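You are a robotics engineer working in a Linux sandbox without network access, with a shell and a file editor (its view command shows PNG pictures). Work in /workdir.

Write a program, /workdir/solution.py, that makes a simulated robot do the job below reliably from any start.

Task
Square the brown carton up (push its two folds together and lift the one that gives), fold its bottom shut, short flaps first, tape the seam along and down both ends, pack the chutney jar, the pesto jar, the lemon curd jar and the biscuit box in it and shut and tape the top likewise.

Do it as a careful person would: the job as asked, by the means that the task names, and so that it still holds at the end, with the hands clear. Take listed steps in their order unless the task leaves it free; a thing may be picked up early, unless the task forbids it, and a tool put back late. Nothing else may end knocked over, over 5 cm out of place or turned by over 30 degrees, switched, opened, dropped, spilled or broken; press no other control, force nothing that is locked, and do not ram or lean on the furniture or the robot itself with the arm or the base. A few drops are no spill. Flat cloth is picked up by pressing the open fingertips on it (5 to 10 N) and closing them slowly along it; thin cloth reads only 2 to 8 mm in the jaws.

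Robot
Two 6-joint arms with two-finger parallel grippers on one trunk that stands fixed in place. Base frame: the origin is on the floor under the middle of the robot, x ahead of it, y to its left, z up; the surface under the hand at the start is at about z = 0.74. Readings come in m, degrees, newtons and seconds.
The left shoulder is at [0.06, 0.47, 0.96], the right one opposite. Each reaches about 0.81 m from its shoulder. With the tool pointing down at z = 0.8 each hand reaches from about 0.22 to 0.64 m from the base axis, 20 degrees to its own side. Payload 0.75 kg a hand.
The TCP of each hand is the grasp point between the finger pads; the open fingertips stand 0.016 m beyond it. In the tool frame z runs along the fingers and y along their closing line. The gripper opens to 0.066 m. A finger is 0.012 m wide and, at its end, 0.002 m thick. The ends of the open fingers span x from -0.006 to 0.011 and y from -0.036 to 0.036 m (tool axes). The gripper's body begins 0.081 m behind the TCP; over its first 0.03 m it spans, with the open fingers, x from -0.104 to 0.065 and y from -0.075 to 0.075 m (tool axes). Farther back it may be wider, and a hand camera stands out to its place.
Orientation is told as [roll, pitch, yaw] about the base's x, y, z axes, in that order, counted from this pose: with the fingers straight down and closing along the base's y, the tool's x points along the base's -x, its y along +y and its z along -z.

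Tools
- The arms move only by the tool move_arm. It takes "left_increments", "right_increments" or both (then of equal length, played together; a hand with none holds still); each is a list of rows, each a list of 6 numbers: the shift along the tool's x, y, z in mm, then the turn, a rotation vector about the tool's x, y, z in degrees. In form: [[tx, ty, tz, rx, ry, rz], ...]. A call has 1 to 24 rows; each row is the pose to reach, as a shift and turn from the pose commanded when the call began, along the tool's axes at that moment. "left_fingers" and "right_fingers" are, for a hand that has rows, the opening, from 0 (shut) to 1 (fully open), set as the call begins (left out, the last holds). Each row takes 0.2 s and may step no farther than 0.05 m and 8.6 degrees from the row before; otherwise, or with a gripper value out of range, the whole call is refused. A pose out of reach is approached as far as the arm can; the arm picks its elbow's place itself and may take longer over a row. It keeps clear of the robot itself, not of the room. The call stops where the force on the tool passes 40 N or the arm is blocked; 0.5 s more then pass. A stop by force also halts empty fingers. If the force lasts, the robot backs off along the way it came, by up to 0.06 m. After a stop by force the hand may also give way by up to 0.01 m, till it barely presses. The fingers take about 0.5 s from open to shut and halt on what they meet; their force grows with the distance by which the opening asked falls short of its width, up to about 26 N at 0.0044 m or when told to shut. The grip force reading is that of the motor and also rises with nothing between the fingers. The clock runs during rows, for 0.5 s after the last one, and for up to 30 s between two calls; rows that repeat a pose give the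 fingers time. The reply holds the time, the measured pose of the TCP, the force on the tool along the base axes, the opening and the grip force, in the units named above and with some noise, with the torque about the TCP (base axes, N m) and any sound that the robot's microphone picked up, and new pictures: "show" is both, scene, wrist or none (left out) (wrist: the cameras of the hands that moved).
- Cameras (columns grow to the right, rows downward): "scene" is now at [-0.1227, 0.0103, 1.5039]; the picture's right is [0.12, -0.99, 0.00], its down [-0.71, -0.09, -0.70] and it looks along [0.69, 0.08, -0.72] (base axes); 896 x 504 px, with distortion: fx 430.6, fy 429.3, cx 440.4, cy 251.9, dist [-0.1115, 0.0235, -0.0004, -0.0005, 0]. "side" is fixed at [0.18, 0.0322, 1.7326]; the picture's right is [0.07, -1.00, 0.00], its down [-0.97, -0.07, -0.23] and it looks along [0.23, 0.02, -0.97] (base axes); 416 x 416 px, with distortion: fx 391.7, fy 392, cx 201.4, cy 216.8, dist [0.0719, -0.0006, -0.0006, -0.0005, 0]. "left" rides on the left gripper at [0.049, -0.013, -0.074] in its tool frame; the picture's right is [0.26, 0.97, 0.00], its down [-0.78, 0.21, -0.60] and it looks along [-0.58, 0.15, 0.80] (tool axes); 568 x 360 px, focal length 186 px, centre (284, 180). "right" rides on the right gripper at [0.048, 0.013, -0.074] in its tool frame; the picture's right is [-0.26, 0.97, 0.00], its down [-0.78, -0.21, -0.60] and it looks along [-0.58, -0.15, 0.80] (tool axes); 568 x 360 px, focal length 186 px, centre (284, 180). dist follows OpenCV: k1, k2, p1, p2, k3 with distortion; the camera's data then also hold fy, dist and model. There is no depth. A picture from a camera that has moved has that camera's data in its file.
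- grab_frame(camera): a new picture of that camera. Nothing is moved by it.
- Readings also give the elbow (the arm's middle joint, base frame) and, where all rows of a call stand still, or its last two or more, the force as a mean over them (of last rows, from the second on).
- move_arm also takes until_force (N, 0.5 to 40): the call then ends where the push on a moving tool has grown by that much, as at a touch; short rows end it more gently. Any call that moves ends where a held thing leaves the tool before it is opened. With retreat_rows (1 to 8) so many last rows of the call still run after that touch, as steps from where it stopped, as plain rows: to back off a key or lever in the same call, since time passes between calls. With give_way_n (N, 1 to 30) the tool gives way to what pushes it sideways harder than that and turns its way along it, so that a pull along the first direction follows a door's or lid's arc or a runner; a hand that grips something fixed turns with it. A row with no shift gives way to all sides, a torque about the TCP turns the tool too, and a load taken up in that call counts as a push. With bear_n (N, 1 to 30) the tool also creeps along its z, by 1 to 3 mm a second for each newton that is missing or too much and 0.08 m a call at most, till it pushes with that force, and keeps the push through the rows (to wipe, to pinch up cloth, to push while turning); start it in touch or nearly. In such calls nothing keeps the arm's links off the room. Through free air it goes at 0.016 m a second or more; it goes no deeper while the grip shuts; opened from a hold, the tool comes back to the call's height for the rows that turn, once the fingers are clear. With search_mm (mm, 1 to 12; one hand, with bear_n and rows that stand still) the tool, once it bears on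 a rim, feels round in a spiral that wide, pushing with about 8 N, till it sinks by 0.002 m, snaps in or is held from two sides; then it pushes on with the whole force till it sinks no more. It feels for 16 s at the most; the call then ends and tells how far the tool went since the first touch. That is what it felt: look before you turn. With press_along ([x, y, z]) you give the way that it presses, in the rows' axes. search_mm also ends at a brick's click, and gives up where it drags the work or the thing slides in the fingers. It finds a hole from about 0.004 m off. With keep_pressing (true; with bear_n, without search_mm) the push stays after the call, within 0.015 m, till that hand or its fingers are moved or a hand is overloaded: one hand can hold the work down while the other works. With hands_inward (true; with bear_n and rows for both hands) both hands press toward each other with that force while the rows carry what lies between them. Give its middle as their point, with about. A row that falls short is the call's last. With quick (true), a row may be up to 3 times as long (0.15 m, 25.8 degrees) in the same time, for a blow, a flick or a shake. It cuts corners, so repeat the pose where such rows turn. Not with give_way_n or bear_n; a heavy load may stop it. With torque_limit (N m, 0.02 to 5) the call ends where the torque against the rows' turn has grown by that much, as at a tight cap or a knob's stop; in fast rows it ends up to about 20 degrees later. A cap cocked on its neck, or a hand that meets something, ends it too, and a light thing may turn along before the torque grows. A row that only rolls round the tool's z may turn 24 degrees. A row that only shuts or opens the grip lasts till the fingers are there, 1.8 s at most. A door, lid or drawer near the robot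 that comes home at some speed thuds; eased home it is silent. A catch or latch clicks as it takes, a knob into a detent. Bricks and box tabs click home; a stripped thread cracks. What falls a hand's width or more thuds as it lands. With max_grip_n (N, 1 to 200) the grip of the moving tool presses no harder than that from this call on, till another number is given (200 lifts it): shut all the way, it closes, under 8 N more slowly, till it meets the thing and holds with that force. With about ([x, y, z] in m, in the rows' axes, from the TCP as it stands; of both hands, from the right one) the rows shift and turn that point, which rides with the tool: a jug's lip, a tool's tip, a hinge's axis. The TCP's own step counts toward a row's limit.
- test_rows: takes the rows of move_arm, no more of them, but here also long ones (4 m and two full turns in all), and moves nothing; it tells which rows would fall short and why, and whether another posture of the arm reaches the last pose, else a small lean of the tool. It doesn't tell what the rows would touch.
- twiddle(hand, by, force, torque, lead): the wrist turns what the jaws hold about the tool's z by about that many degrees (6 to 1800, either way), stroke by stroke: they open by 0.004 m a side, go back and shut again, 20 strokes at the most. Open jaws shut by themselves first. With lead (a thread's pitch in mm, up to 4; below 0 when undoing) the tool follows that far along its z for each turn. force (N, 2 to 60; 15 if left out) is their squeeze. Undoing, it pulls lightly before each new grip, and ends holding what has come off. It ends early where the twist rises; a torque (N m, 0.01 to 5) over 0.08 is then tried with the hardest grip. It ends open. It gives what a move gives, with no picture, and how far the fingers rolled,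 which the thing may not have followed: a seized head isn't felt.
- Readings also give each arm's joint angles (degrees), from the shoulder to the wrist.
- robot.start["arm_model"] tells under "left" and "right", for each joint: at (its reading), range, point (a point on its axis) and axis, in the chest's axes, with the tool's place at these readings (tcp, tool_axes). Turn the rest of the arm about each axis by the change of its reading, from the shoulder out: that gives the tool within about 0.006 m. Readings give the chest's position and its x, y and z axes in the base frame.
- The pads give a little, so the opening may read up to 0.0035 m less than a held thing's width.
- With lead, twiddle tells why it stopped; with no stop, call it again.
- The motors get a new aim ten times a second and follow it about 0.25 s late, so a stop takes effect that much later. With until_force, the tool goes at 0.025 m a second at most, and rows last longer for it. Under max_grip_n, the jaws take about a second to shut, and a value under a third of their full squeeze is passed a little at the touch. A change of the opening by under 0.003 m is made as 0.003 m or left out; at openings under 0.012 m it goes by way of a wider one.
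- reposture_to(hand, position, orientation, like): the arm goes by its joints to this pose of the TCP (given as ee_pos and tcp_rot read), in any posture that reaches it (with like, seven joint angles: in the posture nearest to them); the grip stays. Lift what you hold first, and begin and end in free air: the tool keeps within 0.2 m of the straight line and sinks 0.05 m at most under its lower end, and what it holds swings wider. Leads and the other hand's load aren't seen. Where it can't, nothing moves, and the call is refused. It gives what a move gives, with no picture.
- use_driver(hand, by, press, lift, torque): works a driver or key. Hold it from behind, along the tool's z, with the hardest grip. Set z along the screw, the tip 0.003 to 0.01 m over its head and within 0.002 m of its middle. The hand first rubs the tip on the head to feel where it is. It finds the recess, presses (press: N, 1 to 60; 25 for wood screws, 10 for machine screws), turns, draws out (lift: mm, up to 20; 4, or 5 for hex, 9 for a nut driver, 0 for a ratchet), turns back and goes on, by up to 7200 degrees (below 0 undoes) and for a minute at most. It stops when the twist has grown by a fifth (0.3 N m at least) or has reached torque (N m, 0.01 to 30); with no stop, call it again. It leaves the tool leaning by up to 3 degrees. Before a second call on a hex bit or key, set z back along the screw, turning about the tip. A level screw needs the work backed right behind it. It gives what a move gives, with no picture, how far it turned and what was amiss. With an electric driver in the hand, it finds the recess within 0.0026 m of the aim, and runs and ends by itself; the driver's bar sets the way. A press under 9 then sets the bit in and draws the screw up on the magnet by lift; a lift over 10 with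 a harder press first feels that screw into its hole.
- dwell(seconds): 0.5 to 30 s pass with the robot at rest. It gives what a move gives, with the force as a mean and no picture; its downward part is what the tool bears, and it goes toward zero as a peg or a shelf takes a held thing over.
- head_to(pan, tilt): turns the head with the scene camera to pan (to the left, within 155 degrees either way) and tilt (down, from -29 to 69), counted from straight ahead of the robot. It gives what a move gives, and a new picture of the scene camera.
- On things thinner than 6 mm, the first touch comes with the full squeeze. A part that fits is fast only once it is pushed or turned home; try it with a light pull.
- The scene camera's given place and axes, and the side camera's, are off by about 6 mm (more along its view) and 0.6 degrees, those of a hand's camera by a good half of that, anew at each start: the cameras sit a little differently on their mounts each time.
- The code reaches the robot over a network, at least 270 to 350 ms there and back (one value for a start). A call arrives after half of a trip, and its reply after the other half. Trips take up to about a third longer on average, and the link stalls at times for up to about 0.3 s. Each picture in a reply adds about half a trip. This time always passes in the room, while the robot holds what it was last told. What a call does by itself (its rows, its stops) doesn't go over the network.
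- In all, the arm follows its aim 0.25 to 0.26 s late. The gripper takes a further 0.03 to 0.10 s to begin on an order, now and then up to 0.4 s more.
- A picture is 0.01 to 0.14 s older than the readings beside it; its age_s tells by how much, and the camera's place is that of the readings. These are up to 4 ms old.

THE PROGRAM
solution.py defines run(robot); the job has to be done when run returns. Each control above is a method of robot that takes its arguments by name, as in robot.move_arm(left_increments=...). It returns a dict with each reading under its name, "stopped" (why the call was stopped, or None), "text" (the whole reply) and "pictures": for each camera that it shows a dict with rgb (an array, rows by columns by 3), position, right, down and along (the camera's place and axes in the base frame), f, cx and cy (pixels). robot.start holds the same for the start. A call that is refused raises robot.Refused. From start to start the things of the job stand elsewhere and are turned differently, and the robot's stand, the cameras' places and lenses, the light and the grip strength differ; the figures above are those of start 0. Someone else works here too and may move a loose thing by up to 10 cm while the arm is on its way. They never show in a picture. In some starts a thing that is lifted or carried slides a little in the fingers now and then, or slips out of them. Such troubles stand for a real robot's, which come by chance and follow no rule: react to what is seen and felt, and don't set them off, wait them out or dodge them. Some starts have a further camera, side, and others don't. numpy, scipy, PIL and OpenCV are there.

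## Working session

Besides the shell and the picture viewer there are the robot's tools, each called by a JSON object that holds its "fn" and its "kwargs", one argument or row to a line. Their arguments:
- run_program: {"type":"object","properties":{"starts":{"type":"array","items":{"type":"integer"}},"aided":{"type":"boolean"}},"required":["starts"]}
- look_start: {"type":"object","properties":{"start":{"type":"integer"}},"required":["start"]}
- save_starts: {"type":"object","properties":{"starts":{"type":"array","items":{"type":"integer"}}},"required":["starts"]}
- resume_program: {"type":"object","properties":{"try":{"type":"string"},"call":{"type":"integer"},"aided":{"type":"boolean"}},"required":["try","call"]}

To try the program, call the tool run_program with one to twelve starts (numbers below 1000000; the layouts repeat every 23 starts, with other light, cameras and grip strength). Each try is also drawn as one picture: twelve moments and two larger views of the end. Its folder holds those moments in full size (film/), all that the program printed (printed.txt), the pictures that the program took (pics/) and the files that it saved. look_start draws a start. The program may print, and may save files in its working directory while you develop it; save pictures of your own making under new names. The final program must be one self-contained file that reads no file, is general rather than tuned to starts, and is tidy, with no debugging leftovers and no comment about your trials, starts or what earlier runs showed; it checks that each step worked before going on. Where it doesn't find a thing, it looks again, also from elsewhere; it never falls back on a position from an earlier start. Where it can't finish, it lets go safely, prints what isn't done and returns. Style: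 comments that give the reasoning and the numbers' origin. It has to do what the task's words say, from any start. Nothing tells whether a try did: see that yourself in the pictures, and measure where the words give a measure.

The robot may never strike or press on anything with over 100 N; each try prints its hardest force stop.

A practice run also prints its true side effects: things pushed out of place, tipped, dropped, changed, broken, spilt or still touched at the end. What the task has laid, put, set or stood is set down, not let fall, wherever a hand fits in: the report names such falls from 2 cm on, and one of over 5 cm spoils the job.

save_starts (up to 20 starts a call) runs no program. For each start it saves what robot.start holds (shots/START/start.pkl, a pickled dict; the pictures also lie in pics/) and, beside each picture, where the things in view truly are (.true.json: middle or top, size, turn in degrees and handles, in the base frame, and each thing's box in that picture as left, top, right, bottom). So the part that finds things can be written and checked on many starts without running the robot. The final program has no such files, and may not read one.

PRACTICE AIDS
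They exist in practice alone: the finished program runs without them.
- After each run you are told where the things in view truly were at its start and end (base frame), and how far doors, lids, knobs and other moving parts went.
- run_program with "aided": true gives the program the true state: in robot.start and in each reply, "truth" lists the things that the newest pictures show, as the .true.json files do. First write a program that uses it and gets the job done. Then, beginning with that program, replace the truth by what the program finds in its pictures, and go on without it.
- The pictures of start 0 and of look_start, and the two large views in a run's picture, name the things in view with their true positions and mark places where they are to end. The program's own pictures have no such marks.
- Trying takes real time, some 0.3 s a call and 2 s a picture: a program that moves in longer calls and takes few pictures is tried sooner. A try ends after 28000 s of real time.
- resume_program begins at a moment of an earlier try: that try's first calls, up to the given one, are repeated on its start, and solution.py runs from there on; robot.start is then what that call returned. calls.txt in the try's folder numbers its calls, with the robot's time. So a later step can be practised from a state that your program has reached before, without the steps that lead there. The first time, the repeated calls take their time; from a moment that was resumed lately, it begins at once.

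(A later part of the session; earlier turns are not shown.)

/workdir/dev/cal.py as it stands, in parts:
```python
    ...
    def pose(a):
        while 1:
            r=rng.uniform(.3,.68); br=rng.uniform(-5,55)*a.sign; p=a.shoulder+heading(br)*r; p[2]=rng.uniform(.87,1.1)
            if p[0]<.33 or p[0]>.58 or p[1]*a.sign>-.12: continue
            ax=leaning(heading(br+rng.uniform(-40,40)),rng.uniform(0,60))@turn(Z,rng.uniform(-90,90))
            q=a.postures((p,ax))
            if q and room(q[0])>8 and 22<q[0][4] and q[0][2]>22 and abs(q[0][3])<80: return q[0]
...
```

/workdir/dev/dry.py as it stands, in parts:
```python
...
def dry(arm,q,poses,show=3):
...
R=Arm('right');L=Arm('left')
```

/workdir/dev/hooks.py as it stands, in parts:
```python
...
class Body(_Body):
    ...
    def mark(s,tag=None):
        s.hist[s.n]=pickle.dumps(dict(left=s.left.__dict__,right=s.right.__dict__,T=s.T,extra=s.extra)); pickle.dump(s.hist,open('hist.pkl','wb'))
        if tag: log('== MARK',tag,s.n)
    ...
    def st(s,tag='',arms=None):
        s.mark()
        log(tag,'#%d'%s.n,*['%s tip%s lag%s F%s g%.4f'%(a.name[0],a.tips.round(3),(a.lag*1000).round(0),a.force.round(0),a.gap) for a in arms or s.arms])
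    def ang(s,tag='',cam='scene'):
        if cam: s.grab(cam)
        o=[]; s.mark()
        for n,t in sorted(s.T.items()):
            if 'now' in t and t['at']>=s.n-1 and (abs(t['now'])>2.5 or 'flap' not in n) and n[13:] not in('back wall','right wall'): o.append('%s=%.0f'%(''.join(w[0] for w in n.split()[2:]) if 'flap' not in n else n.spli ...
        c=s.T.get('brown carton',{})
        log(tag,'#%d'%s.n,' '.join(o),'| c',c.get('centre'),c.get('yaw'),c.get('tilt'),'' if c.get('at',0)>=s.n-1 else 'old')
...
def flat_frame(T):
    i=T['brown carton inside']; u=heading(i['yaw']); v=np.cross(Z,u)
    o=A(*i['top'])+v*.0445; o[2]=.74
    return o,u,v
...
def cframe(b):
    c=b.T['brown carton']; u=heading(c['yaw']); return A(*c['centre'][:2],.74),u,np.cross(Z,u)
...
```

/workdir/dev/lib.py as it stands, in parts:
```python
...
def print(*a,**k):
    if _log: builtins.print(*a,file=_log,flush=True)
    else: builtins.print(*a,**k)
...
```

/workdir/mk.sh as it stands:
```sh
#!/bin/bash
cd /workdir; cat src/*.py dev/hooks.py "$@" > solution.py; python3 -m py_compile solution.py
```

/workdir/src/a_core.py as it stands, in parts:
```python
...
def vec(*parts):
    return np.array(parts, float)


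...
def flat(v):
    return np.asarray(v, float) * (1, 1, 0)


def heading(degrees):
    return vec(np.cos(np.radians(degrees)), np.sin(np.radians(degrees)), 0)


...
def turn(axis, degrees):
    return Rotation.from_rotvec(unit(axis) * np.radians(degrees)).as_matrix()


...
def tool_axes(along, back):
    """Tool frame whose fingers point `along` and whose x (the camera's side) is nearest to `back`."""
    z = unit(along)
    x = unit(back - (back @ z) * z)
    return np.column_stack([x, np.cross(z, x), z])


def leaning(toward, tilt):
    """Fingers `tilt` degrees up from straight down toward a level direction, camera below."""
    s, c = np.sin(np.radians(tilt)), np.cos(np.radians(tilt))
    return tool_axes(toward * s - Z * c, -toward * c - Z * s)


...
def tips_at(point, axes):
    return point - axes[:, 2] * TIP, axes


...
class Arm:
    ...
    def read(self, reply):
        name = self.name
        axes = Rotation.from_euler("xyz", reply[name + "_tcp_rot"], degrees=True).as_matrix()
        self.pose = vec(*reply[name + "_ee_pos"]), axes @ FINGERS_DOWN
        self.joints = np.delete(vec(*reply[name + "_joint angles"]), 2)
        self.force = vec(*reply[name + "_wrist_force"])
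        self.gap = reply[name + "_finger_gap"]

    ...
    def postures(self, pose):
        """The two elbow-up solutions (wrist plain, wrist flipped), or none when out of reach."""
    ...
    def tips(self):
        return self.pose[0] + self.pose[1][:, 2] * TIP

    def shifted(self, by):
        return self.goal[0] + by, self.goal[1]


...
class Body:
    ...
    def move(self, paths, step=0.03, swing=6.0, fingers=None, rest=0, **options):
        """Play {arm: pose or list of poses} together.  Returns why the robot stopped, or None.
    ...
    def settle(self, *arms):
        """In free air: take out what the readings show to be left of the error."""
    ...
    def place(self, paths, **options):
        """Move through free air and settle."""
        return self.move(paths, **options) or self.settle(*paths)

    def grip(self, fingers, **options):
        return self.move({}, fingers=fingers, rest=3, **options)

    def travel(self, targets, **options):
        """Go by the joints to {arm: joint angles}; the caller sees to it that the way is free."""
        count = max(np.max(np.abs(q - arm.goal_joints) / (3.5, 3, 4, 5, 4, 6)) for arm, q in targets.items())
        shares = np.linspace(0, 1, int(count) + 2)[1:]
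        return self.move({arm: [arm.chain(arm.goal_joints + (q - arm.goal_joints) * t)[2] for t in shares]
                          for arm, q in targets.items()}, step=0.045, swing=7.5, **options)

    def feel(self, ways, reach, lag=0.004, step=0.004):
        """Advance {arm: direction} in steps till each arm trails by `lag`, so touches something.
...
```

```bash
cd /workdir
cat dev/e5.py; echo ------; cat dev/e7.py; ./L 025; ./L 026 | cut -c1-160; ./L 032 | cut -c1-160
```

```text
def run(robot):
    b=Body(robot,resume=('016',23)); o,u,v=A(.354,-.006,.74),heading(-75),heading(15); L,R=b.arms
    RR=R.goal[1]; B=o+u*.1
    d=R.tips-B; log('tip rel B',d@u,d@v,d[2]); 
    def at(a,r):
        t=np.radians(a); return tips_at(B+r*(np.cos(t)*u+Z*np.sin(t))+v*(d@v),RR)
    b.move({R:at(84,.14)},step=.005); b.st('down'); b.ang()
    b.move({L:L.shifted(-u*.05+Z*.1)}); b.move({L:L.shifted(Z*.1)}); b.st('Laway'); b.ang()
    for a,r in ((95,.135),(110,.13),(125,.125),(140,.12),(148,.12)):
        b.move({R:at(a,r)},step=.01); b.st(a,[R]); b.ang(); b.mark()
    b.move({R:[at(120,.13),at(90,.14),at(60,.16)]},step=.015); b.ang('released'); b.mark()
    b.call('dwell',seconds=20); b.ang('later')
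------
def cframe(b):
    c=b.T['brown carton']; u=heading(c['yaw']); return A(*c['centre'][:2],.74),u,np.cross(Z,u)
def dump(b,*names):
    for n,t in sorted(b.T.items()):
        if t['at']>=b.n-1 and any(k in n for k in names): log('    ',n,{k:v for k,v in t.items() if k not in('name','box','at','moves','shut_open')})
def run(robot):
    b=Body(robot,resume=('025',55)); L,R=b.arms
    o,u,v=cframe(b)
    H=o-v*.0505+Z*.148
    ax=tool_axes(v*np.cos(.35)-Z*np.sin(.35),u)
    P=H-v*.05+Z*.008
    b.move({L:L.shifted(Y*.08+Z*.05)})
    b.travel({R:R.postures((P-v*.05+Z*.12,ax))[0]})
    b.move({R:(P-v*.06+Z*.01,ax)},step=.02); b.st('pre',[R]); b.ang()
    b.place({R:(P,ax)},step=.02); b.st('in',[R]); b.ang()
    b.grip({R:0}); b.st('grip',[R]); b.ang(); b.mark()
    b.move({R:(P+Z*.06+v*.02,turn(u,-15)@ax)},step=.015,swing=3); b.ang()
    b.move({R:(P+Z*.13+v*.05,turn(u,-35)@ax)},step=.015,swing=3); b.ang()
    vv=heading(-90)
    b.move({R:(vec(.37,-.12,1.02)+vv*.073,tool_axes(-Z,np.cross(vv,Z)))},step=.015,swing=4); b.st('hang',[R]); b.ang(); dump(b,'carton'); b.mark()
    for dz in(.03,.015,.012):
        b.move({R:R.shifted(-Z*dz)},step=.01); b.st('down',[R]); b.ang()
    b.grip({R:.6}); b.ang(); b.move({R:R.shifted(Z*.08)}); b.ang(); dump(b,'carton'); b.mark()
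/workdir/runs/025_start0/ 02:14
down #18 l tip[0.347 0.008 0.742] lag[ 1.  1. -4.] F[-5.  8.  9.] g0.0000 r tip[ 0.475 -0.322  0.764] lag[ 1.  0. -4.] F[-16.  -4.  20.] g0.0640
up #20 l tip[0.347 0.008 0.743] lag[ 2.  1. -4.] F[-3.  4. 12.] g0.0000 r tip[ 0.476 -0.321  0.772] lag[-0. -1. -1.] F[ 8.  2. -5.] g0.0659
in #25 l tip[0.348 0.007 0.743] lag[ 1.  2. -4.] F[-1.  3.  7.] g0.0000 r tip[ 0.465 -0.293  0.772] lag[-4.  8. -1.] F[ 9. -2. -4.] g0.0659
== MARK  25
lift #26 l tip[0.348 0.007 0.743] lag[ 1.  2. -4.] F[-1.  3.  7.] g0.0000 r tip[ 0.466 -0.289  0.814] lag[-2. -0. -1.] F[ 2. -4. -5.] g0.0659
 #27 baB=0 baT=0 bw=178 frB=0 frT=0 leB=0 leT=0 lw=2 | c [0.384, -0.085, 0.753] -69.0 7 
8 #28 r tip[ 0.466 -0.289  0.816] lag[-2. -1. -4.] F[ 7. -6. -4.] g0.0659
 #29 baB=0 baT=0 bw=178 frB=0 frT=0 leB=0 leT=0 lw=2 | c [0.384, -0.085, 0.754] -68.0 7 
12 #30 r tip[ 0.466 -0.288  0.818] lag[-2. -1. -5.] F[ 3. -9. -2.] g0.0659
 #31 baB=0 baT=0 bw=178 frB=0 frT=0 leB=0 leT=0 lw=2 | c [0.384, -0.085, 0.755] -68.0 7 
16 #32 r tip[ 0.466 -0.286  0.818] lag[-2. -3. -6.] F[  5. -11.  -2.] g0.0659
 #33 baB=0 baT=0 bw=161 frB=0 frT=0 leB=0 leT=0 lw=19 riB=0 | c [0.385, -0.085, 0.743] -68.0 1 
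== MARK  34
35 #35 l tip[0.347 0.01  0.743] lag[ 1. -3. -0.] F[-1.  2. -4.] g0.0000 r tip[ 0.465 -0.277  0.851] lag[-8. 15. -2.] F[ 2. -6. -4.] g0.0659
 #36 baB=0 baT=0 bw=168 frB=0 frT=0 leB=0 leT=0 lw=12 riB=0 | c [0.384, -0.081, 0.757] -68.0 9 
50 #37 l tip[0.347 0.013 0.744] lag[ 1. -6.  6.] F[ 4. -4. -5.] g0.0000 r tip[ 0.452 -0.242  0.877] lag[-6.  6. -4.] F[ 6. -3. -2.] g0.0659
 #38 baB=0 baT=0 bw=132 frB=0 frT=0 leB=0 leT=0 lw=48 riB=-0 | c [0.384, -0.08, 0.743] -68.0 1 
STOPPED 39 stopped in row 3 (left hand): the force on the tool passed its limit at 48 N (the readings are from after the 
65 #39 l tip[ 0.354 -0.001  0.746] lag[0. 0. 0.] F[-0. -1. -1.] g0.0000 r tip[ 0.459 -0.247  0.888] lag[0. 0. 0.] F[ 2. -1.  1.] g0.0659
 #40 baB=0 baT=-0 bw=131 frB=0 frT=0 leB=0 leT=0 lw=49 riB=-0 | c [0.394, -0.094, 0.749] -67.0 2 
80 #41 l tip[ 0.381 -0.051  0.752] lag[-7. -7. -2.] F[-7. 12.  4.] g0.0000 r tip[ 0.457 -0.237  0.895] lag[-12.   6. -18.] F[-3. -7. 13.] g0.0659
 #42 baB=0 baT=-0 bw=98 frB=1 frT=0 leB=0 leT=0 lw=82 riB=-0 | c [0.419, -0.145, 0.748] -67.0 3 
== MARK  42
L away #45 baB=0 baT=0 bw=101 frB=0 frT=0 leB=0 leT=0 lw=79 riB=-0 | c [0.419, -0.145, 0.742] -67.0 0 
100 #46 r tip[ 0.427 -0.181  0.893] lag[-1. -6. -9.] F[-4. -4.  3.] g0.0659
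 #47 baB=0 baT=0 bw=77 frB=2 frT=0 leB=0 leT=0 lw=103 riB=-0 | c [0.419, -0.145, 0.743] -67.0 1 
== MARK  47
120 #48 r tip[ 0.407 -0.136  0.873] lag[ 1. -6. -7.] F[-4. -6.  2.] g0.0659
 #49 baB=0 baT=0 bw=56 frB=2 frT=0 leB=0 leT=0 lw=124 riB=-0 riT=-0 rw=124 | c [0.418, -0.144, 0.743] -66.0 2 
== MARK  49
135 #50 r tip[ 0.398 -0.11   0.853] lag[ -2.  -3. -11.] F[-6. -9.  8.] g0.0659
 #51 baB=0 baT=0 bw=45 frB=1 frT=0 leB=0 lw=135 riB=-0 riT=-0 rw=135 | c [0.414, -0.14, 0.742] -65.0 0 
== MARK  51
148 #52 r tip[ 0.405 -0.091  0.853] lag[-16.  -1. -37.] F[ -9. -15.  30.] g0.0659
 #53 baB=0 baT=0 bw=45 frB=1 frT=0 leB=0 lw=135 riB=-0 riT=-0 rw=135 | c [0.42, -0.121, 0.742] -66.0 0 
== MARK  53
released #55 baB=0 baT=0 bw=92 frB=1 frT=0 leB=0 leT=0 lw=88 riB=0 riT=0 rw=88 | c [0.404, -0.138, 0.742] -64.0 0 
== MARK  55
later #57 baB=0 baT=0 bw=92 frB=1 frT=0 leB=0 leT=0 lw=88 riB=0 | c [0.404, -0.138, 0.742] -64.0 0 
/workdir/runs/026_start0/ 02:14
pre #58 r tip[ 0.269 -0.195  0.904] lag[ 4. -7. -4.] F[1. 1. 3.] g0.0659
 #59 baB=0 baT=0 bw=92 frB=1 leB=0 leT=0 lw=88 riB=0 riT=0 rw=88 | c [0.404, -0.138, 0.742] -64.0 0 
in #61 r tip[ 0.324 -0.174  0.892] lag[ 3. -1. -1.] F[0. 1. 4.] g0.0659
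 #62 baB=0 baT=0 bw=92 frB=1 leB=0 leT=0 lw=88 riB=0 riT=0 rw=88 | c [0.404, -0.138, 0.742] -64.0 0 
grip #63 r tip[ 0.326 -0.174  0.897] lag[ 1. -2. -6.] F[-2. -1.  8.] g0.0097
 #64 baB=-2 baT=0 bw=92 frB=1 leB=0 leT=0 lw=88 riB=0 riT=0 rw=88 | c [0.406, -0.137, 0.742] -63.0 0 
== MARK  64
 #66 baB=-13 baT=0 bw=94 frB=1 leB=0 leT=0 lw=86 riB=0 riT=0 rw=86 | c [0.383, -0.146, 0.769] -63.0 15 
 #68 baB=-3 baT=0 bw=96 frB=1 leB=0 leT=0 lw=84 riB=0 riT=0 rw=84 | c [0.315, -0.186, 0.845] -62.0 50 
hang #70 r tip[ 0.367 -0.19   1.005] lag[ 3. -3. -1.] F[-6. -6. -4.] g0.0025
 #71 baB=-2 baT=0 bw=103 frB=1 leB=0 leT=0 lw=77 riB=0 riT=0 rw=77 | c [0.371, -0.039, 0.902] -178.0 87 
     brown carton {'centre': [0.371, -0.039, 0.902], 'size': [0.2, 0.101, 0.004], 'yaw': -178.0, 'tilt': 87, 'foot_top_z': [0.849, 0.954]}
     brown carton back bottom flap {'centre': [0.344, -0.187, 0.999], 'handles': [[0.312, -0.187, 1.029]], 'axis': [-1.0, -0.04, 0.02], 'pivot': [0.343, -0.187,
     brown carton back top flap {'centre': [0.341, -0.195, 0.822], 'handles': [[0.341, -0.196, 0.792]], 'axis': [1.0, 0.04, -0.02], 'pivot': [0.342, -0.193, 0.8
     brown carton back wall {'centre': [0.342, -0.19, 0.91], 'axis': [0.02, 0.06, 1.0], 'pivot': [0.242, -0.192, 0.912], 'now': 103.2}
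     brown carton front bottom flap {'centre': [0.372, -0.035, 0.99], 'handles': [[0.405, -0.033, 1.019]], 'axis': [1.0, 0.04, -0.02], 'pivot': [0.372, -0.036, 
     brown carton inside {'top': [0.374, -0.113, 0.95], 'size': [0.188, 0.138], 'yaw': -178.0}
     brown carton left bottom flap {'centre': [0.46, -0.107, 0.989], 'handles': [[0.456, -0.128, 1.02]], 'axis': [-0.19, -0.98, 0.06], 'pivot': [0.459, -0.109, 
     brown carton left top flap {'centre': [0.457, -0.116, 0.819], 'handles': [[0.456, -0.118, 0.79]], 'axis': [0.19, 0.98, -0.06], 'pivot': [0.458, -0.114, 0.8
     brown carton left wall {'centre': [0.458, -0.111, 0.904], 'axis': [0.02, 0.06, 1.0], 'pivot': [0.442, -0.184, 0.908], 'now': 76.8}
     brown carton right bottom flap {'centre': [0.256, -0.113, 0.993], 'handles': [[0.261, -0.088, 1.021]], 'axis': [0.19, 0.98, -0.06], 'pivot': [0.256, -0.115
     brown carton right top flap {'centre': [0.254, -0.122, 0.823], 'handles': [[0.253, -0.124, 0.793]], 'axis': [-0.19, -0.98, 0.06], 'pivot': [0.254, -0.12, 0
     brown carton right wall {'centre': [0.255, -0.118, 0.908], 'axis': [0.02, 0.06, 1.0], 'pivot': [0.271, -0.045, 0.904], 'now': 76.8}
== MARK  71
down #72 r tip[ 0.366 -0.192  0.975] lag[ 4. -1. -1.] F[0. 2. 2.] g0.0025
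 #73 baB=-2 baT=0 bw=103 frB=1 leB=0 leT=0 lw=77 riB=0 riT=0 rw=77 | c [0.371, -0.041, 0.871] -178.0 87 
down #74 r tip[ 0.367 -0.191  0.962] lag[ 3. -2. -3.] F[ 0. -0.  9.] g0.0025
 #75 baB=0 baT=-0 bw=103 frB=1 leB=0 leT=0 lw=77 riB=0 riT=0 rw=77 | c [0.372, -0.036, 0.868] -178.0 90 
down #76 r tip[ 0.364 -0.184  0.961] lag[  6.  -9. -14.] F[-3.  2. 24.] g0.0025
 #77 baB=-0 baT=-5 bw=103 frB=1 leB=0 leT=0 lw=77 riB=0 riT=0 rw=77 | c [0.37, -0.029, 0.866] -179.0 90 
 #79 baB=-0 baT=-1 bw=103 frB=1 leB=0 leT=0 lw=77 riB=0 riT=0 rw=77 | c [0.371, -0.03, 0.866] -179.0 90 
 #81 baB=-0 baT=-1 bw=103 frB=1 frT=1 leB=0 leT=0 lw=77 riB=0 rw=77 | c [0.371, -0.03, 0.866] -179.0 90 
     brown carton {'centre': [0.371, -0.03, 0.866], 'size': [0.2, 0.101, 0.004], 'yaw': -179.0, 'tilt': 90, 'foot_top_z': [0.816, 0.917]}
     brown carton back bottom flap {'centre': [0.341, -0.181, 0.955], 'handles': [[0.308, -0.182, 0.985]], 'axis': [-1.0, -0.02, 0.0], 'pivot': [0.341, -0.181, 
     brown carton back top flap {'centre': [0.341, -0.182, 0.778], 'handles': [[0.341, -0.182, 0.748]], 'axis': [1.0, 0.02, 0.0], 'pivot': [0.341, -0.181, 0.816
     brown carton back wall {'centre': [0.341, -0.181, 0.866], 'axis': [0.0, 0.0, 1.0], 'pivot': [0.241, -0.181, 0.866], 'now': 102.8}
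     brown carton front bottom flap {'centre': [0.371, -0.031, 0.955], 'handles': [[0.403, -0.031, 0.985]], 'axis': [1.0, 0.02, 0.0], 'pivot': [0.371, -0.03, 0.
     brown carton front top flap {'centre': [0.371, -0.031, 0.778], 'handles': [[0.371, -0.032, 0.748]], 'axis': [-1.0, -0.02, 0.0], 'pivot': [0.371, -0.03, 0.8
     brown carton inside {'top': [0.372, -0.107, 0.911], 'size': [0.188, 0.138], 'yaw': -179.0}
     brown carton left bottom flap {'centre': [0.457, -0.104, 0.951], 'handles': [[0.453, -0.127, 0.981]], 'axis': [-0.2, -0.98, 0.0], 'pivot': [0.457, -0.104, 
     brown carton left top flap {'centre': [0.457, -0.104, 0.782], 'handles': [[0.457, -0.104, 0.752]], 'axis': [0.2, 0.98, 0.0], 'pivot': [0.457, -0.104, 0.82]
     brown carton left wall {'centre': [0.457, -0.104, 0.866], 'axis': [0.0, 0.0, 1.0], 'pivot': [0.441, -0.177, 0.866], 'now': 77.2}
     brown carton right bottom flap {'centre': [0.254, -0.107, 0.951], 'handles': [[0.259, -0.084, 0.981]], 'axis': [0.2, 0.98, 0.0], 'pivot': [0.254, -0.107, 0
     brown carton right wall {'centre': [0.254, -0.108, 0.866], 'axis': [0.0, 0.0, 1.0], 'pivot': [0.271, -0.034, 0.866], 'now': 77.2}
== MARK  81
/workdir/runs/032_start0/ 02:14
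vertical #66 baB=-2 baT=0 bw=96 frB=1 frT=1 leB=0 leT=0 lw=84 riB=0 riT=0 rw=84 | c [0.251, -0.225, 0.904] -61.0 85 
yawed #69 baB=-2 baT=0 bw=96 frB=1 leB=0 leT=0 lw=84 riB=0 riT=0 rw=84 | c [0.417, 0.002, 0.891] 138.0 89 
level #71 baB=-3 baT=0 bw=96 frB=1 leB=0 leT=0 lw=84 riB=0 riT=0 rw=84 | c [0.4, 0.016, 0.887] 137.0 89 
down #76 r tip[ 0.309 -0.11   0.963] lag[-0. -1. -3.] F[1. 1. 5.] g0.0025
 #77 baB=-2 baT=0 bw=96 frB=1 leB=0 leT=0 lw=84 riB=0 riT=0 rw=84 | c [0.406, 0.014, 0.867] 138.0 90 
== MARK  77
 #80 baB=-2 baT=0 bw=96 frB=1 frT=1 leB=0 lw=84 riB=0 riT=0 rw=84 | c [0.407, 0.014, 0.866] 138.0 90 
 #85 baB=-2 baT=-0 bw=96 frB=1 leB=1 leT=0 lw=84 riB=0 riT=0 rw=84 | c [0.407, 0.014, 0.866] 138.0 90 
== MARK  85
30 #86 l tip[0.286 0.014 0.969] lag[ 5.  2. -4.] F[-7. 10. -1.] g0.0657 r tip[ 0.413 -0.093  0.973] lag[-5.  2. -8.] F[10.  6.  9.] g0.0659
 #87 baB=-2 bw=103 frB=-6 frT=0 leB=36 leT=-0 lw=77 riB=12 riT=0 rw=77 | c [0.398, -0.005, 0.866] 149.0 90 
== MARK  87
   back #89 baB=-2 bw=100 frB=-1 frT=2 leB=16 leT=-0 lw=80 riB=1 riT=0 rw=80 | c [0.395, 0.001, 0.866] 149.0 90 
60 #90 l tip[ 0.29  -0.004  0.954] lag[16.  6. -9.] F[-12.  13.   4.] g0.0653 r tip[ 0.422 -0.1    0.958] lag[-29.  23. -13.] F[15.  1.  9.] g0.0659
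 #91 baB=-2 bw=135 frB=-26 frT=-3 leB=35 leT=-0 lw=45 riB=1 riT=0 rw=45 | c [0.41, -0.032, 0.866] 168.0 90 
== MARK  91
   back #93 baB=-2 bw=115 frB=-10 frT=1 leB=17 leT=-0 lw=65 riB=2 riT=0 rw=65 | c [0.374, 0.005, 0.866] 172.0 90 
90 #94 l tip[ 0.312 -0.007  0.938] lag[ -0.   4. -19.] F[-1.  1. 11.] g0.0655 r tip[ 0.401 -0.077  0.933] lag[-12.   5. -14.] F[10.  2. 16.] g0.0653
 #95 baB=-16 bw=146 frB=-20 frT=0 leB=24 leT=-0 lw=34 riB=12 riT=0 rw=34 | c [0.377, -0.007, 0.866] -168.0 90 
== MARK  95
   back #97 baB=-5 bw=127 frB=-15 frT=0 leB=18 leT=-0 lw=53 riB=6 riT=0 rw=53 | c [0.369, 0.025, 0.923] -174.0 102 
110 #98 l tip[ 0.319 -0.012  0.936] lag[ -8.   9. -35.] F[ 2. -5. 22.] g0.0657 r tip[ 0.412 -0.083  0.917] lag[-23.  10. -16.] F[12.  2. 14.] g0.0645
 #99 baB=-18 bw=147 frB=-18 frT=0 leB=21 leT=-0 lw=33 riB=10 riT=-8 rw=33 | c [0.386, 0.002, 0.878] -169.0 102 
== MARK  99
   back #101 baB=-5 bw=137 frB=-14 frT=0 leB=18 leT=0 lw=43 riB=6 riT=-1 rw=43 | c [0.363, 0.03, 0.911] -170.0 111 
```

```bash
cd /workdir && ls runs/024*/ && grep -n "tilt\|def run" -A0 runs/024*/*.py | tail -5; sed -n '/^def run/,$p' runs/024*/*.py 2>/dev/null | head -40; ./L 024 | cut -c1-170; cat dev/lay.py; cat dev/e4.py
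```

```text
calls.txt
film
film.png
hist.pkl
log.txt
pics
printed.txt
solution.py
stiff.pkl
349:    def hook(tip,tilt):
350:        s,c=np.sin(np.radians(tilt)),np.cos(np.radians(tilt)); ax=tool_axes(-u*s-Z*c,-v); up=-u*c+Z*s
--
363:    def at(a,r,tilt,dz=0,s=0):
364:        t=np.radians(a); return hook(B+u*s+r*(np.cos(t)*u+Z*np.sin(t))+Z*(.006+dz),tilt)
def run(robot):
    b=Body(robot); o,u,v=flat_frame(b.T); L,R=b.arms
    o1,u1=A(.39,-.10,.74),heading(-70)
    def pads(o,u,z): return {L:tips_at(o-u*.07+Z*z,leaning(u,12)),R:tips_at(o+u*.2+Z*z,leaning(-u,12))}
    b.place(pads(o,u,.035))
    b.move(pads(o,u,.008),step=.008); b.st('press')
    b.move(pads(o1+u1*.008,u1,.008),step=.012); b.st('dragged')
    b.move({a:(a.pose[0]+Z*.005,a.goal[1]) for a in b.arms}); b.move({a:a.shifted(Z*.05) for a in b.arms}); b.ang(); b.mark()
    o,u,v=cframe(b); Apt=o-u*.1; B=o+u*.1; C=o+u*.25
    def hook(tip,tilt):
        s,c=np.sin(np.radians(tilt)),np.cos(np.radians(tilt)); ax=tool_axes(-u*s-Z*c,-v); up=-u*c+Z*s
        return tips_at(tip+up*.034,ax)
    b.move({L:tips_at(Apt-u*.025+Z*.06,leaning(u,15)),R:hook(C+u*.025+Z*.06,18)},fingers={L:0,R:1})
    b.place({L:tips_at(Apt-u*.016+Z*.016,leaning(u,15)),R:hook(C+u*.016+Z*.018,18)}); b.st('above'); log(R.joints)
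    b.feel({L:-Z,R:-Z},.03,lag=.003,step=.003); b.st('down')
    b.move({a:(a.goal[0]+Z*(a.pose[0][2]-a.goal[0][2]+(.0015 if a is R else -.004)),a.goal[1]) for a in b.arms}); b.st('up')
    b.feel({R:-u},.07,lag=.010,step=.008); b.st('in'); b.mark()
    R.goal=(R.pose[0],R.goal[1]); R.push=-u*4
    b.move({R:R.shifted(Z*.04-u*.003)},step=.01); b.st('lift'); b.ang()
    for f in (8,12,16,20,12,4):
        R.push=-u*f; b.move({R:R.goal},rest=2); b.st(f); b.ang()
    b.mark(); o,u,v=cframe(b); B=o+u*.1
    lt=L.tips
    def at(a,r,tilt,dz=0,s=0):
        t=np.radians(a); return hook(B+u*s+r*(np.cos(t)*u+Z*np.sin(t))+Z*(.006+dz),tilt)
    R.push=-u*2
    for a,r,t,s,tl in((35,.143,25,0,15),(50,.14,30,.0,25),(65,.135,25,.03,38),(80,.128,8,.07,42)):
        b.move({R:at(a,r,t,s=s),L:tips_at(lt+u*s+Z*(.008 if a>40 else 0),leaning(u,tl))},step=.012); b.st(a); b.ang()
    b.mark(); R.push*=0
    b.move({L:L.shifted(-u*.02+Z*.04)}); b.move({L:L.shifted(-u*.1+Z*.15)}); b.ang('L away')
    for a in (100,120,135,148):
        b.move({R:at(a,.15,4,-.018,s)},step=.012); b.st(a,[R]); b.ang(); b.mark()
    b.move({R:[at(120,.15,4,-.01,s),at(90,.15,4,.01,s),at(90,.15,4,.04,s)]},step=.015); b.ang('released'); b.mark()
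    b.call('dwell',seconds=20); b.ang('later')
/workdir/runs/024_start0/ 02:16
press #5 l tip[0.338 0.07  0.754] lag[-1.  2. -6.] F[-4.  6. 13.] g0.0659 r tip[ 0.421 -0.186  0.753] lag[-1.  1. -5.] F[-4. -4. 19.] g0.0659
dragged #6 l tip[ 0.37  -0.043  0.753] lag[-1.  1. -5.] F[-7. 10.  7.] g0.0659 r tip[ 0.461 -0.286  0.755] lag[-0. -9. -7.] F[-4.  3.  6.] g0.0657
 #9 baB=0 baT=0 bw=178 frB=0 frT=0 leB=0 leT=0 lw=2 | c [0.39, -0.1, 0.742] -69.0 0 
== MARK  9
above #12 l tip[0.347 0.007 0.754] lag[2. 1. 2.] F[ 6. -7. -4.] g0.0000 r tip[ 0.474 -0.318  0.768] lag[-1. -0.  1.] F[-6. -2.  2.] g0.0659
[ 11.7  35.2  96.1  22.   53.8 -23.4]
down #19 l tip[0.345 0.01  0.743] lag[ 3. -1. -5.] F[-4.  7. 12.] g0.0000 r tip[ 0.475 -0.318  0.752] lag[-1.  0. -4.] F[-11.  -4.  17.] g0.0653
up #20 l tip[0.345 0.01  0.743] lag[ 3. -1. -4.] F[-4.  8. 16.] g0.0000 r tip[ 0.474 -0.318  0.752] lag[-1. -0.  1.] F[ 1. -1. -4.] g0.0659
in #26 l tip[0.347 0.008 0.743] lag[ 1. -0. -4.] F[-1.  3.  8.] g0.0000 r tip[ 0.463 -0.287  0.752] lag[-7. 13.  1.] F[10. -3. -5.] g0.0659
== MARK  26
lift #27 l tip[0.349 0.009 0.743] lag[-0. -1. -4.] F[-2.  3. 10.] g0.0000 r tip[ 0.464 -0.283  0.793] lag[-2. -0. -1.] F[ 1. -6. -5.] g0.0659
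 #28 baB=0 baT=0 bw=178 frB=0 frT=0 leB=0 leT=0 lw=2 | c [0.383, -0.083, 0.753] -68.0 7 
8 #29 l tip[0.349 0.009 0.743] lag[-0. -1. -4.] F[-2.  4. 11.] g0.0000 r tip[ 0.466 -0.282  0.797] lag[-3. -1. -5.] F[  4. -13.  -2.] g0.0659
 #30 baB=0 baT=0 bw=178 frB=0 frT=0 leB=0 leT=0 lw=2 | c [0.383, -0.082, 0.754] -68.0 7 
12 #31 l tip[0.349 0.01  0.743] lag[-0. -2. -4.] F[-2.  7. 13.] g0.0000 r tip[ 0.467 -0.281  0.8  ] lag[-5. -2. -8.] F[ 10. -18.  -1.] g0.0661
 #32 baB=0 baT=0 bw=178 frB=0 frT=0 leB=0 leT=0 lw=2 | c [0.383, -0.082, 0.755] -68.0 8 
STOPPED 33 stopped in row 3 (right hand): the arm was blocked (hand on something outside); the commanded pose is now the 
16 #33 l tip[0.348 0.012 0.743] lag[ 0. -4. -4.] F[-3.  5.  1.] g0.0000 r tip[ 0.469 -0.279  0.803] lag[0. 0. 0.] F[ 0. -0. -0.] g0.0659
 #34 baB=0 baT=0 bw=178 frB=0 frT=0 leB=0 leT=0 lw=2 | c [0.383, -0.08, 0.755] -68.0 8 
import json,glob,numpy as np,cv2
def truth(s):
    T={}
    for f in sorted(glob.glob(f'/workdir/shots/{s}/pics/*.true.json')):
        d=json.load(open(f))
        for t in (d if isinstance(d,list) else d.get('things',d)): T[t['name']]=t
    return T
if __name__=='__main__':
  S=330; W=np.full((4*S*3//4+20,6*S*4//5*1+100,3),255,np.uint8)
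  tiles=[]
  for s in range(23):
    T=truth(s); im=np.full((200,330,3),255,np.uint8)
    px=lambda p:(int(165-p[1]*280),int(230-p[0]*280))
    for x in np.arange(.2,.81,.1): cv2.line(im,px((x,-.6)),px((x,.6)),(230,230,230))
    for y in np.arange(-.5,.51,.1): cv2.line(im,px((.1,y)),px((.8,y)),(230,230,230) if abs(y)>.01 else (150,150,150))
    def rect(c,a,b,yaw,col):
        u=np.array([np.cos(np.radians(yaw)),np.sin(np.radians(yaw))]); v=np.array([-u[1],u[0]])
        cv2.polylines(im,[np.array([px(np.array(c[:2])+u*i*a/2+v*j*b/2) for i,j in((1,1),(1,-1),(-1,-1),(-1,1))])],1,col)
    i=T['brown carton inside']; yaw=i['yaw']; u=np.array([np.cos(np.radians(yaw)),np.sin(np.radians(yaw))]); c={'centre':list((np.array(i['top'][:2])+.0445*np.array([-u[1],u[0]])).round(3))}
    rect(np.array(c['centre'][:2])+u*.075,.35,.249,yaw,(30,90,160))
    for n,t in T.items():
        if 'carton' in n or 'size' not in t: continue
        rect(t['centre'],*t['size'][:2],t['yaw'],(0,0,255) if 'gun' in n else (0,140,0))
    cv2.putText(im,str(s),(3,15),0,.5,(0,0,0)); tiles.append(im)
    pass
  tiles.append(tiles[0]*0+255)
  cv2.imwrite('/workdir/v/a.png',np.vstack([np.hstack(tiles[i*5:i*5+5]+[tiles[-1]]*(5-len(tiles[i*5:i*5+5]))) for i in range(5)]))
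def run(robot):
    b=Body(robot,resume=('013',19)); o,u,v=A(.358,.006,.74),heading(-72),heading(18); L,R=b.arms
    b.move({L:L.shifted(Z*.1)}); b.move({L:L.shifted(Y*.15+Z*.05)})
    for P,T,phi,d in ((o-u*.025+v*.02+Z*.011,-v,75,.018),):
        b.place({R:gunpose(P+Z*.03,T,phi)}); log(R.goal_joints)
        b.move({R:gunpose(P+Z*(.006-d),T,phi)},step=.005,rest=5); b.st('pressed',[R]); gun(b,'scene')
        for i in range(4):
            b.move({R:R.shifted(T*.02)},step=.005); b.st('drag',[R]); log(R.goal_joints)
        gun(b,'scene'); b.mark()
        b.move({R:R.shifted(Z*.06)},step=.01); b.st('up',[R]); gun(b,'scene'); b.grab('side'); log(b.T.keys())
```

```bash
cd /workdir
cat > src/c_square.py <<'EOF'


# ----------------------------------------------------------------------------
# Squaring the carton.  Flat, it has a frame: `origin` under the middle of the front wall, `across`
# from its left fold to its right one, and `up` toward the top flaps.
# ----------------------------------------------------------------------------
TABLE = 0.74
LENGTH, WIDTH, HEIGHT, FLAP, BOARD = 0.2, 0.15, 0.101, 0.074, 0.0035
SQUARING_PLACE = vec(0.39, -0.10, TABLE), heading(-70)  # clear of the tray, both folds in easy reach


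def drag_flat(body, origin, across):
    """Slide the flat carton to the squaring place under both hands: one hand alone would spin it."""
    def pads(origin, across, height):
        return {body.left: tips_at(origin - across * 0.07 + Z * height, leaning(across, 12)),
                body.right: tips_at(origin + across * 0.2 + Z * height, leaning(-across, 12))}

    body.place(pads(origin, across, 0.035), fingers={body.left: 1, body.right: 1})
    body.move(pads(origin, across, 0.008), step=0.008)
    body.move(pads(*SQUARING_PLACE, 0.008), step=0.012)
    body.move({arm: [(arm.pose[0] + Z * 0.005, arm.goal[1]), (arm.pose[0] + Z * 0.055, arm.goal[1])]
               for arm in body.arms})


def hook(tip, across, tilt):
    """The open right hand, pointing back along `across`, with its lower fingertip at `tip`."""
    axes = tool_axes(turn(np.cross(Z, across), tilt) @ -Z, np.cross(across, Z))
    return tips_at(tip + np.cross(np.cross(across, Z), -axes[:, 2]) * 0.034, axes)


def buckle(body, origin, across):
    """Push the two folds together and lift the right one, till the tube pops open."""
    left, right = body.arms
    folds = origin - across * LENGTH / 2, origin + across * (LENGTH / 2 + WIDTH)

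    def outside(gap, height):
        return {left: tips_at(folds[0] - across * gap + Z * height, leaning(across, 15)),
                right: hook(folds[1] + across * gap + Z * height, across, 35)}

    body.move(outside(0.025, 0.06), fingers={left: 0, right: 1})
    body.place(outside(0.016, 0.017))
    body.feel({left: -Z, right: -Z}, 0.03, lag=0.003, step=0.003)
    table = left.tips[2]
    # The left tip stays pressed on the table as a stop; the right fold's crease lies 9 mm up.
    body.move({left: (flat(left.goal[0]) + Z * (left.pose[0][2] - 0.004), left.goal[1]),
               right: (flat(right.goal[0]) + Z * (right.pose[0][2] + 0.008), right.goal[1])})
    body.settle(right)
    body.feel({right: -across}, 0.07, lag=0.007, step=0.008)
    body.st('in')
    right.goal, right.push = (right.pose[0], right.goal[1]), -across * 5
    body.move({right: right.shifted(Z * 0.04 - across * 0.003)}, step=0.01)
    body.st('lift'); body.ang()
    start = right.pose[0]
    for force in (8, 12, 16, 19):
        right.push = -across * force
        stopped = body.move({right: right.goal}, rest=2)
        body.st(force); body.ang()
        if body.T['brown carton left wall']['now'] > 5:
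            break
    return table


def open_tube(body, across, table):
    """Swing the right wall up and on to 135 degrees, the creases' limit: it springs back to 88."""
    left, right = body.arms
    stop = flat(left.tips) + Z * table
    crease = flat(stop) + across * (LENGTH + 0.005) + Z * (TABLE + 0.006)
    crease += np.cross(Z, across) * ((right.tips - crease) @ np.cross(Z, across))

    def wall(angle, radius, tilt, shift):
        return hook(crease + across * shift + turn(np.cross(across, Z), angle) @ across * radius, across, tilt)

    right.push = -across * 5
    body.move({right: right.goal})
    right.push = -across * 3
    body.move({right: [wall(25, 0.145, 35, 0), wall(35, 0.145, 35, 0), wall(48, 0.14, 35, 0)]}, step=0.012)
    body.st(48); body.ang()
    # The rising left wall would meet the left hand's camera: that hand leans away, and so that it
    # does not reach over the tray the tube is handed to the right meanwhile.
    right.push = np.zeros(3)
    body.move({left: tips_at(stop + Z * 0.014 + across * 0.005, leaning(across, 18))}, step=0.008)
    for angle, radius, tilt, shift, lean in ((52, .138, 33, .02, 28), (65, .135, 25, .045, 38), (80, .128, 8, .07, 42)):
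        body.move({right: wall(angle, radius, tilt, shift),
                   left: tips_at(stop + Z * 0.016 + across * (shift + 0.005), leaning(across, lean))}, step=0.012)
        body.st(angle); body.ang()
    body.move({left: [left.shifted(Z * 0.04 - across * 0.02), left.shifted(Z * 0.2 - across * 0.14)]})
    body.move({right: [wall(angle, 0.141, 4, shift) for angle in (100, 112, 124, 136)]}, step=0.012, rest=2)
    body.st(136); body.ang()
    body.move({right: [wall(120, 0.146, 4, shift), wall(90, 0.16, 4, shift), wall(90, 0.2, 4, shift)]}, step=0.015)


WORK_PLACE = vec(0.35, -0.07, TABLE), heading(155)  # both hands reach all four flaps, and the gun the seam


def stand_tube(body, origin, across):
    """Take the lying tube by its upper bottom flap and stand it, bottom up, at the work place."""
    left, right = body.arms
    up = np.cross(Z, across)
    axes = tool_axes(up * np.cos(0.35) - Z * np.sin(0.35), across)
    grasp = origin - up * (HEIGHT / 2 + 0.05) + Z * (WIDTH + 0.006)
    body.travel({right: right.postures((grasp - up * 0.05 + Z * 0.12, axes))[0]}, fingers={right: 1})
    body.move({right: (grasp - up * 0.06 + Z * 0.01, axes)}, step=0.02)
    body.place({right: (grasp, axes)}, step=0.02)
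    body.grip({right: 0})
    body.st('grip'); body.ang()
    # Turning about the level long edge keeps the tube's weight from shearing it.
    centre, along = WORK_PLACE
    hold = flat(centre) + np.cross(Z, along) * WIDTH / 2 + Z * 1.0
    body.move({right: [(grasp + Z * 0.06 + up * 0.02, turn(across, -15) @ axes),
                       (grasp + Z * 0.13 + up * 0.05, turn(across, -35) @ axes),
                       (grasp + Z * 0.13 + up * 0.07, tool_axes(-Z, across)),
                       (vec(0.36, -0.19, 1.02), tool_axes(-Z, heading(-135))),
                       (hold, tool_axes(-Z, along))]}, step=0.015, swing=4)
    body.ang()
    body.place({right: right.shifted(-Z * 0.012)})
    body.feel({right: -Z}, 0.03, lag=0.002, step=0.003)
    body.st('down'); body.ang()
EOF
cat > dev/p1.py <<'EOF'
def run(robot):
    b=Body(robot); o,u,v=flat_frame(b.T); L,R=b.arms
    drag_flat(b,o,u); b.ang('dragged')
    o,u,v=cframe(b); t=buckle(b,o,u)
    open_tube(b,u,t); b.ang('squared')
    o,u,v=cframe(b); stand_tube(b,o,u); b.mark('standing')
EOF
./mk.sh dev/p1.py
python3 - <<'EOF'
exec(open('/workdir/dev/dry.py').read())
u=heading(-70); v=np.cross(Z,u)
for t in (35,4):
    s,c=np.sin(np.radians(t)),np.cos(np.radians(t)); ax=tool_axes(-u*s-Z*c,-v); up=-u*c+Z*s
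    print(tips_at(up*.034,ax)[0],hook(0*Z,u,t)[0], np.abs(ax-hook(0*Z,u,t)[1]).max())
print(turn(np.cross(u,Z),30)@u)
EOF
```

```text
[-0.006  0.018  0.033] [-0.006  0.018  0.033] 1.1102230246251565e-16
[-0.011  0.031  0.018] [-0.011  0.031  0.018] 1.3877787807814457e-17
[ 0.296 -0.814  0.5  ]
```

{"fn": "run_program", "kwargs": {
  "starts": [0],
  "aided": true
}}

```text
start 0: the program ran to its end; ended at 102 s after 70 calls; force stops 2, the hardest at 44 N; side effects: none; picture: runs/041_start0/film.png
truly, at the start (base frame, m): brown carton middle [0.358, 0.006, 0.742], turned -72.0 degrees; chutney jar middle [0.684, 0.192, 0.778], turned 73.0 degrees; brown carton inside top [0.316, -0.008, 0.818], turned -72.0 degrees; pesto jar middle [0.605, 0.204, 0.778], turned 82.0 degrees; lemon curd jar middle [0.526, 0.217, 0.778], turned 91.0 degrees; biscuit box middle [0.447, 0.229, 0.774], turned 81.0 degrees; brown carton back bottom flap middle [0.319, -0.164, 0.751], turned to 0.0 degrees (shut 90.0, open 0.0); brown carton back wall middle [0.404, -0.137, 0.751], turned to 178.0 degrees (shut 90.0, open 0.0); brown carton front bottom flap middle [0.274, -0.021, 0.742], turned to 0.0 degrees (shut 90.0, open 0.0); brown carton left bottom flap middle [0.27, 0.004, 0.748], turned to 0.0 degrees (shut 90.0, open 0.0); brown carton left wall middle [0.351, 0.03, 0.748], turned to 2.0 degrees (shut 90.0, open 0.0); brown carton back top flap middle [0.488, -0.11, 0.751], turned to 0.0 degrees (shut 90.0, open 0.0); brown carton front top flap middle [0.443, 0.033, 0.742], turned to 0.0 degrees (shut 90.0, open 0.0); brown carton left top flap middle [0.432, 0.055, 0.748], turned to 0.0 degrees (shut 90.0, open 0.0); pantry tray middle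 [0.558, 0.212, 0.746], turned 81.0 degrees
truly, at the end (base frame, m): brown carton middle [0.408, -0.103, 0.742], turned -73.0 degrees; chutney jar middle [0.684, 0.192, 0.778], turned 73.0 degrees; brown carton inside top [0.366, -0.116, 0.818], turned -73.0 degrees; pesto jar middle [0.605, 0.204, 0.778], turned 82.0 degrees; lemon curd jar middle [0.526, 0.217, 0.778], turned 91.0 degrees; biscuit box middle [0.447, 0.229, 0.774], turned 81.0 degrees; brown carton left wall middle [0.397, -0.067, 0.786], turned to 32.7 degrees (shut 90.0, open 0.0); brown carton left bottom flap middle [0.316, -0.091, 0.786], turned to -0.0 degrees (shut 90.0, open 0.0); brown carton left top flap middle [0.478, -0.042, 0.786], turned to 0.0 degrees (shut 90.0, open 0.0); brown carton front bottom flap middle [0.323, -0.129, 0.742], turned to 0.2 degrees (shut 90.0, open 0.0); brown carton front top flap middle [0.493, -0.077, 0.742], turned to 0.9 degrees (shut 90.0, open 0.0); brown carton back bottom flap middle [0.36, -0.249, 0.827], turned to 0.1 degrees (shut 90.0, open 0.0); brown carton back wall middle [0.445, -0.223, 0.827], turned to 147.3 degrees (shut 90.0, open 0.0); brown carton right bottom flap middle [0.375, -0.285, 0.782], turned to -0.0 degrees (shut 90.0, open 0.0); brown carton back top flap middle [0.53, -0.197, 0.827], turned to 0.0 degrees (shut 90.0, open 0.0); pantry tray middle [0.558, 0.212, 0.746], turned 81.0 degrees
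truly, parts that move: brown carton back bottom flap turns from 90 (shut) to 0 (open) degrees: 0 at the start, 0 to 0.1 on the way, 0.1 at the end; brown carton back wall turns from 90 (shut) to 0 (open) degrees: 178 at the start, 96.1 to 178 on the way, 147.3 at the end; brown carton front bottom flap turns from 90 (shut) to 0 (open) degrees: 0 at the start, 0 to 0.2 on the way, 0.2 at the end; brown carton left bottom flap turns from 90 (shut) to 0 (open) degrees: 0 at the start, 0 to 0 on the way, -0 at the end; brown carton left wall turns from 90 (shut) to 0 (open) degrees: 2 at the start, 2 to 83.9 on the way, 32.7 at the end; brown carton back top flap turns from 90 (shut) to 0 (open) degrees: 0 at the start, 0 to 0 on the way, 0 at the end; brown carton front top flap turns from 90 (shut) to 0 (open) degrees: 0 at the start, 0 to 1 on the way, 0.9 at the end; brown carton left top flap turns from 90 (shut) to 0 (open) degrees: 0 at the start, 0 to 0 on the way, 0 at the end
```

```bash
cd /workdir && ./L | cut -c1-170
```

```text
/workdir/runs/041_start0/ 02:20
dragged #8 lw=2 | c [0.387, -0.093, 0.742] -69.0 0 
in #24 l tip[0.348 0.013 0.743] lag[-3.  2. -4.] F[-5.  8.  9.] g0.0000 r tip[ 0.463 -0.288  0.773] lag[-5. 10. -2.] F[10. -3. -6.] g0.0659
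lift #25 l tip[0.35  0.014 0.743] lag[-4.  1. -4.] F[-4.  6.  9.] g0.0000 r tip[ 0.463 -0.284  0.815] lag[-1. -1. -1.] F[ 1. -3. -5.] g0.0659
 #26 lw=2 | c [0.382, -0.079, 0.754] -69.0 7 
8 #27 l tip[0.35  0.014 0.743] lag[-5.  1. -4.] F[-4.  7. 10.] g0.0000 r tip[ 0.463 -0.284  0.816] lag[-1. -1. -3.] F[ 5. -5. -4.] g0.0659
 #28 lw=2 | c [0.383, -0.079, 0.754] -69.0 7 
12 #29 l tip[0.351 0.014 0.743] lag[-5.  1. -4.] F[-6.  8. 12.] g0.0000 r tip[ 0.463 -0.284  0.818] lag[-1. -1. -4.] F[ 2. -8. -3.] g0.0659
 #30 lw=2 | c [0.383, -0.079, 0.754] -69.0 7 
16 #31 l tip[0.351 0.014 0.743] lag[-5.  1. -4.] F[-4.  8. 11.] g0.0000 r tip[ 0.462 -0.282  0.819] lag[-0. -2. -5.] F[  3. -12.  -1.] g0.0659
 #32 lw=14 | c [0.383, -0.079, 0.746] -69.0 2 
48 #34 l tip[0.351 0.014 0.743] lag[-5.  1. -4.] F[-5.  7. 12.] g0.0000 r tip[ 0.451 -0.246  0.873] lag[-5.  7. -4.] F[ 1. -4. -3.] g0.0659
 #35 lw=46 | c [0.384, -0.081, 0.742] -68.0 0 
52 #37 l tip[ 0.358 -0.003  0.749] lag[ 1. -6. 10.] F[ 4. -6. -7.] g0.0000 r tip[ 0.456 -0.258  0.875] lag[-7.  9. -2.] F[ 2. -2. -3.] g0.0659
 #38 lw=49 | c [0.391, -0.097, 0.745] -68.0 2 
65 #39 l tip[ 0.369 -0.025  0.751] lag[-1. -7.  8.] F[-1.  4.  1.] g0.0000 r tip[ 0.457 -0.257  0.888] lag[-9. 13. -6.] F[ 2. -4.  0.] g0.0659
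 #40 lw=62 | c [0.402, -0.121, 0.746] -68.0 3 
80 #41 l tip[ 0.381 -0.046  0.749] lag[-4. -9.  9.] F[-7. 12.  6.] g0.0000 r tip[ 0.459 -0.247  0.891] lag[-15.  14. -14.] F[-5. -8. 10.] g0.0659
 #42 lw=75 | c [0.416, -0.141, 0.746] -67.0 2 
STOPPED 43 stopped in row 4 (left hand): the force on the tool passed its limit at 40 N (the readings are from after the 
STOPPED 44 stopped in row 14 (right hand): the force on the tool passed its limit at 44 N (the readings are from after th
136 #44 l tip[ 0.374 -0.004  0.746] lag[-15.  -9.   1.] F[-3.  3.  4.] g0.0000 r tip[ 0.454 -0.178  0.896] lag[0. 0. 0.] F[ 4.  1. -0.] g0.0659
 #45 lw=84 | c [0.419, -0.098, 0.742] -66.0 0 
squared #47 lw=33 | c [0.408, -0.103, 0.742] -73.0 0 
grip #52 l tip[ 0.373 -0.005  0.746] lag[-14.  -9.   0.] F[-1.  1.  0.] g0.0000 r tip[ 0.327 -0.128  0.889] lag[-0. -0.  1.] F[-0.  1.  2.] g0.0000
 #53 lw=33 | c [0.408, -0.103, 0.742] -73.0 0 
 #57 lw=33 | c [0.408, -0.103, 0.742] -73.0 0 
down #69 l tip[ 0.373 -0.006  0.746] lag[-14.  -8.   1.] F[ 0.  0. -1.] g0.0000 r tip[ 0.318 -0.138  0.943] lag[ 0.  0. -1.] F[1. 1. 3.] g0.0000
 #70 lw=33 | c [0.408, -0.103, 0.742] -73.0 0 
== MARK standing 70
```

```bash
cd /workdir && ls runs/041*/pics | head -40 | tr '\n' ' '; python3 dev/mont.py last scene 1.3 3 330,150,680,420 5:11
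```

```text
000_left.json 000_left.png 000_right.json 000_right.png 000_scene.json 000_scene.png 000_side.json 000_side.png 010_scene.json 010_scene.png 032_scene.json 032_scene.png 034_scene.json 034_scene.png 036_scene.json 036_scene.png 038_scene.json 038_scene.png 041_scene.json 041_scene.png 044_scene.json 044_scene.png 046_scene.json 046_scene.png 048_scene.json 048_scene.png 052_scene.json 052_scene.png 054_scene.json 054_scene.png 061_scene.json 061_scene.png 067_scene.json 067_scene.png 082_scene.json 082_scene.png /workdir/runs/041_start0 6 (1365, 702)
```

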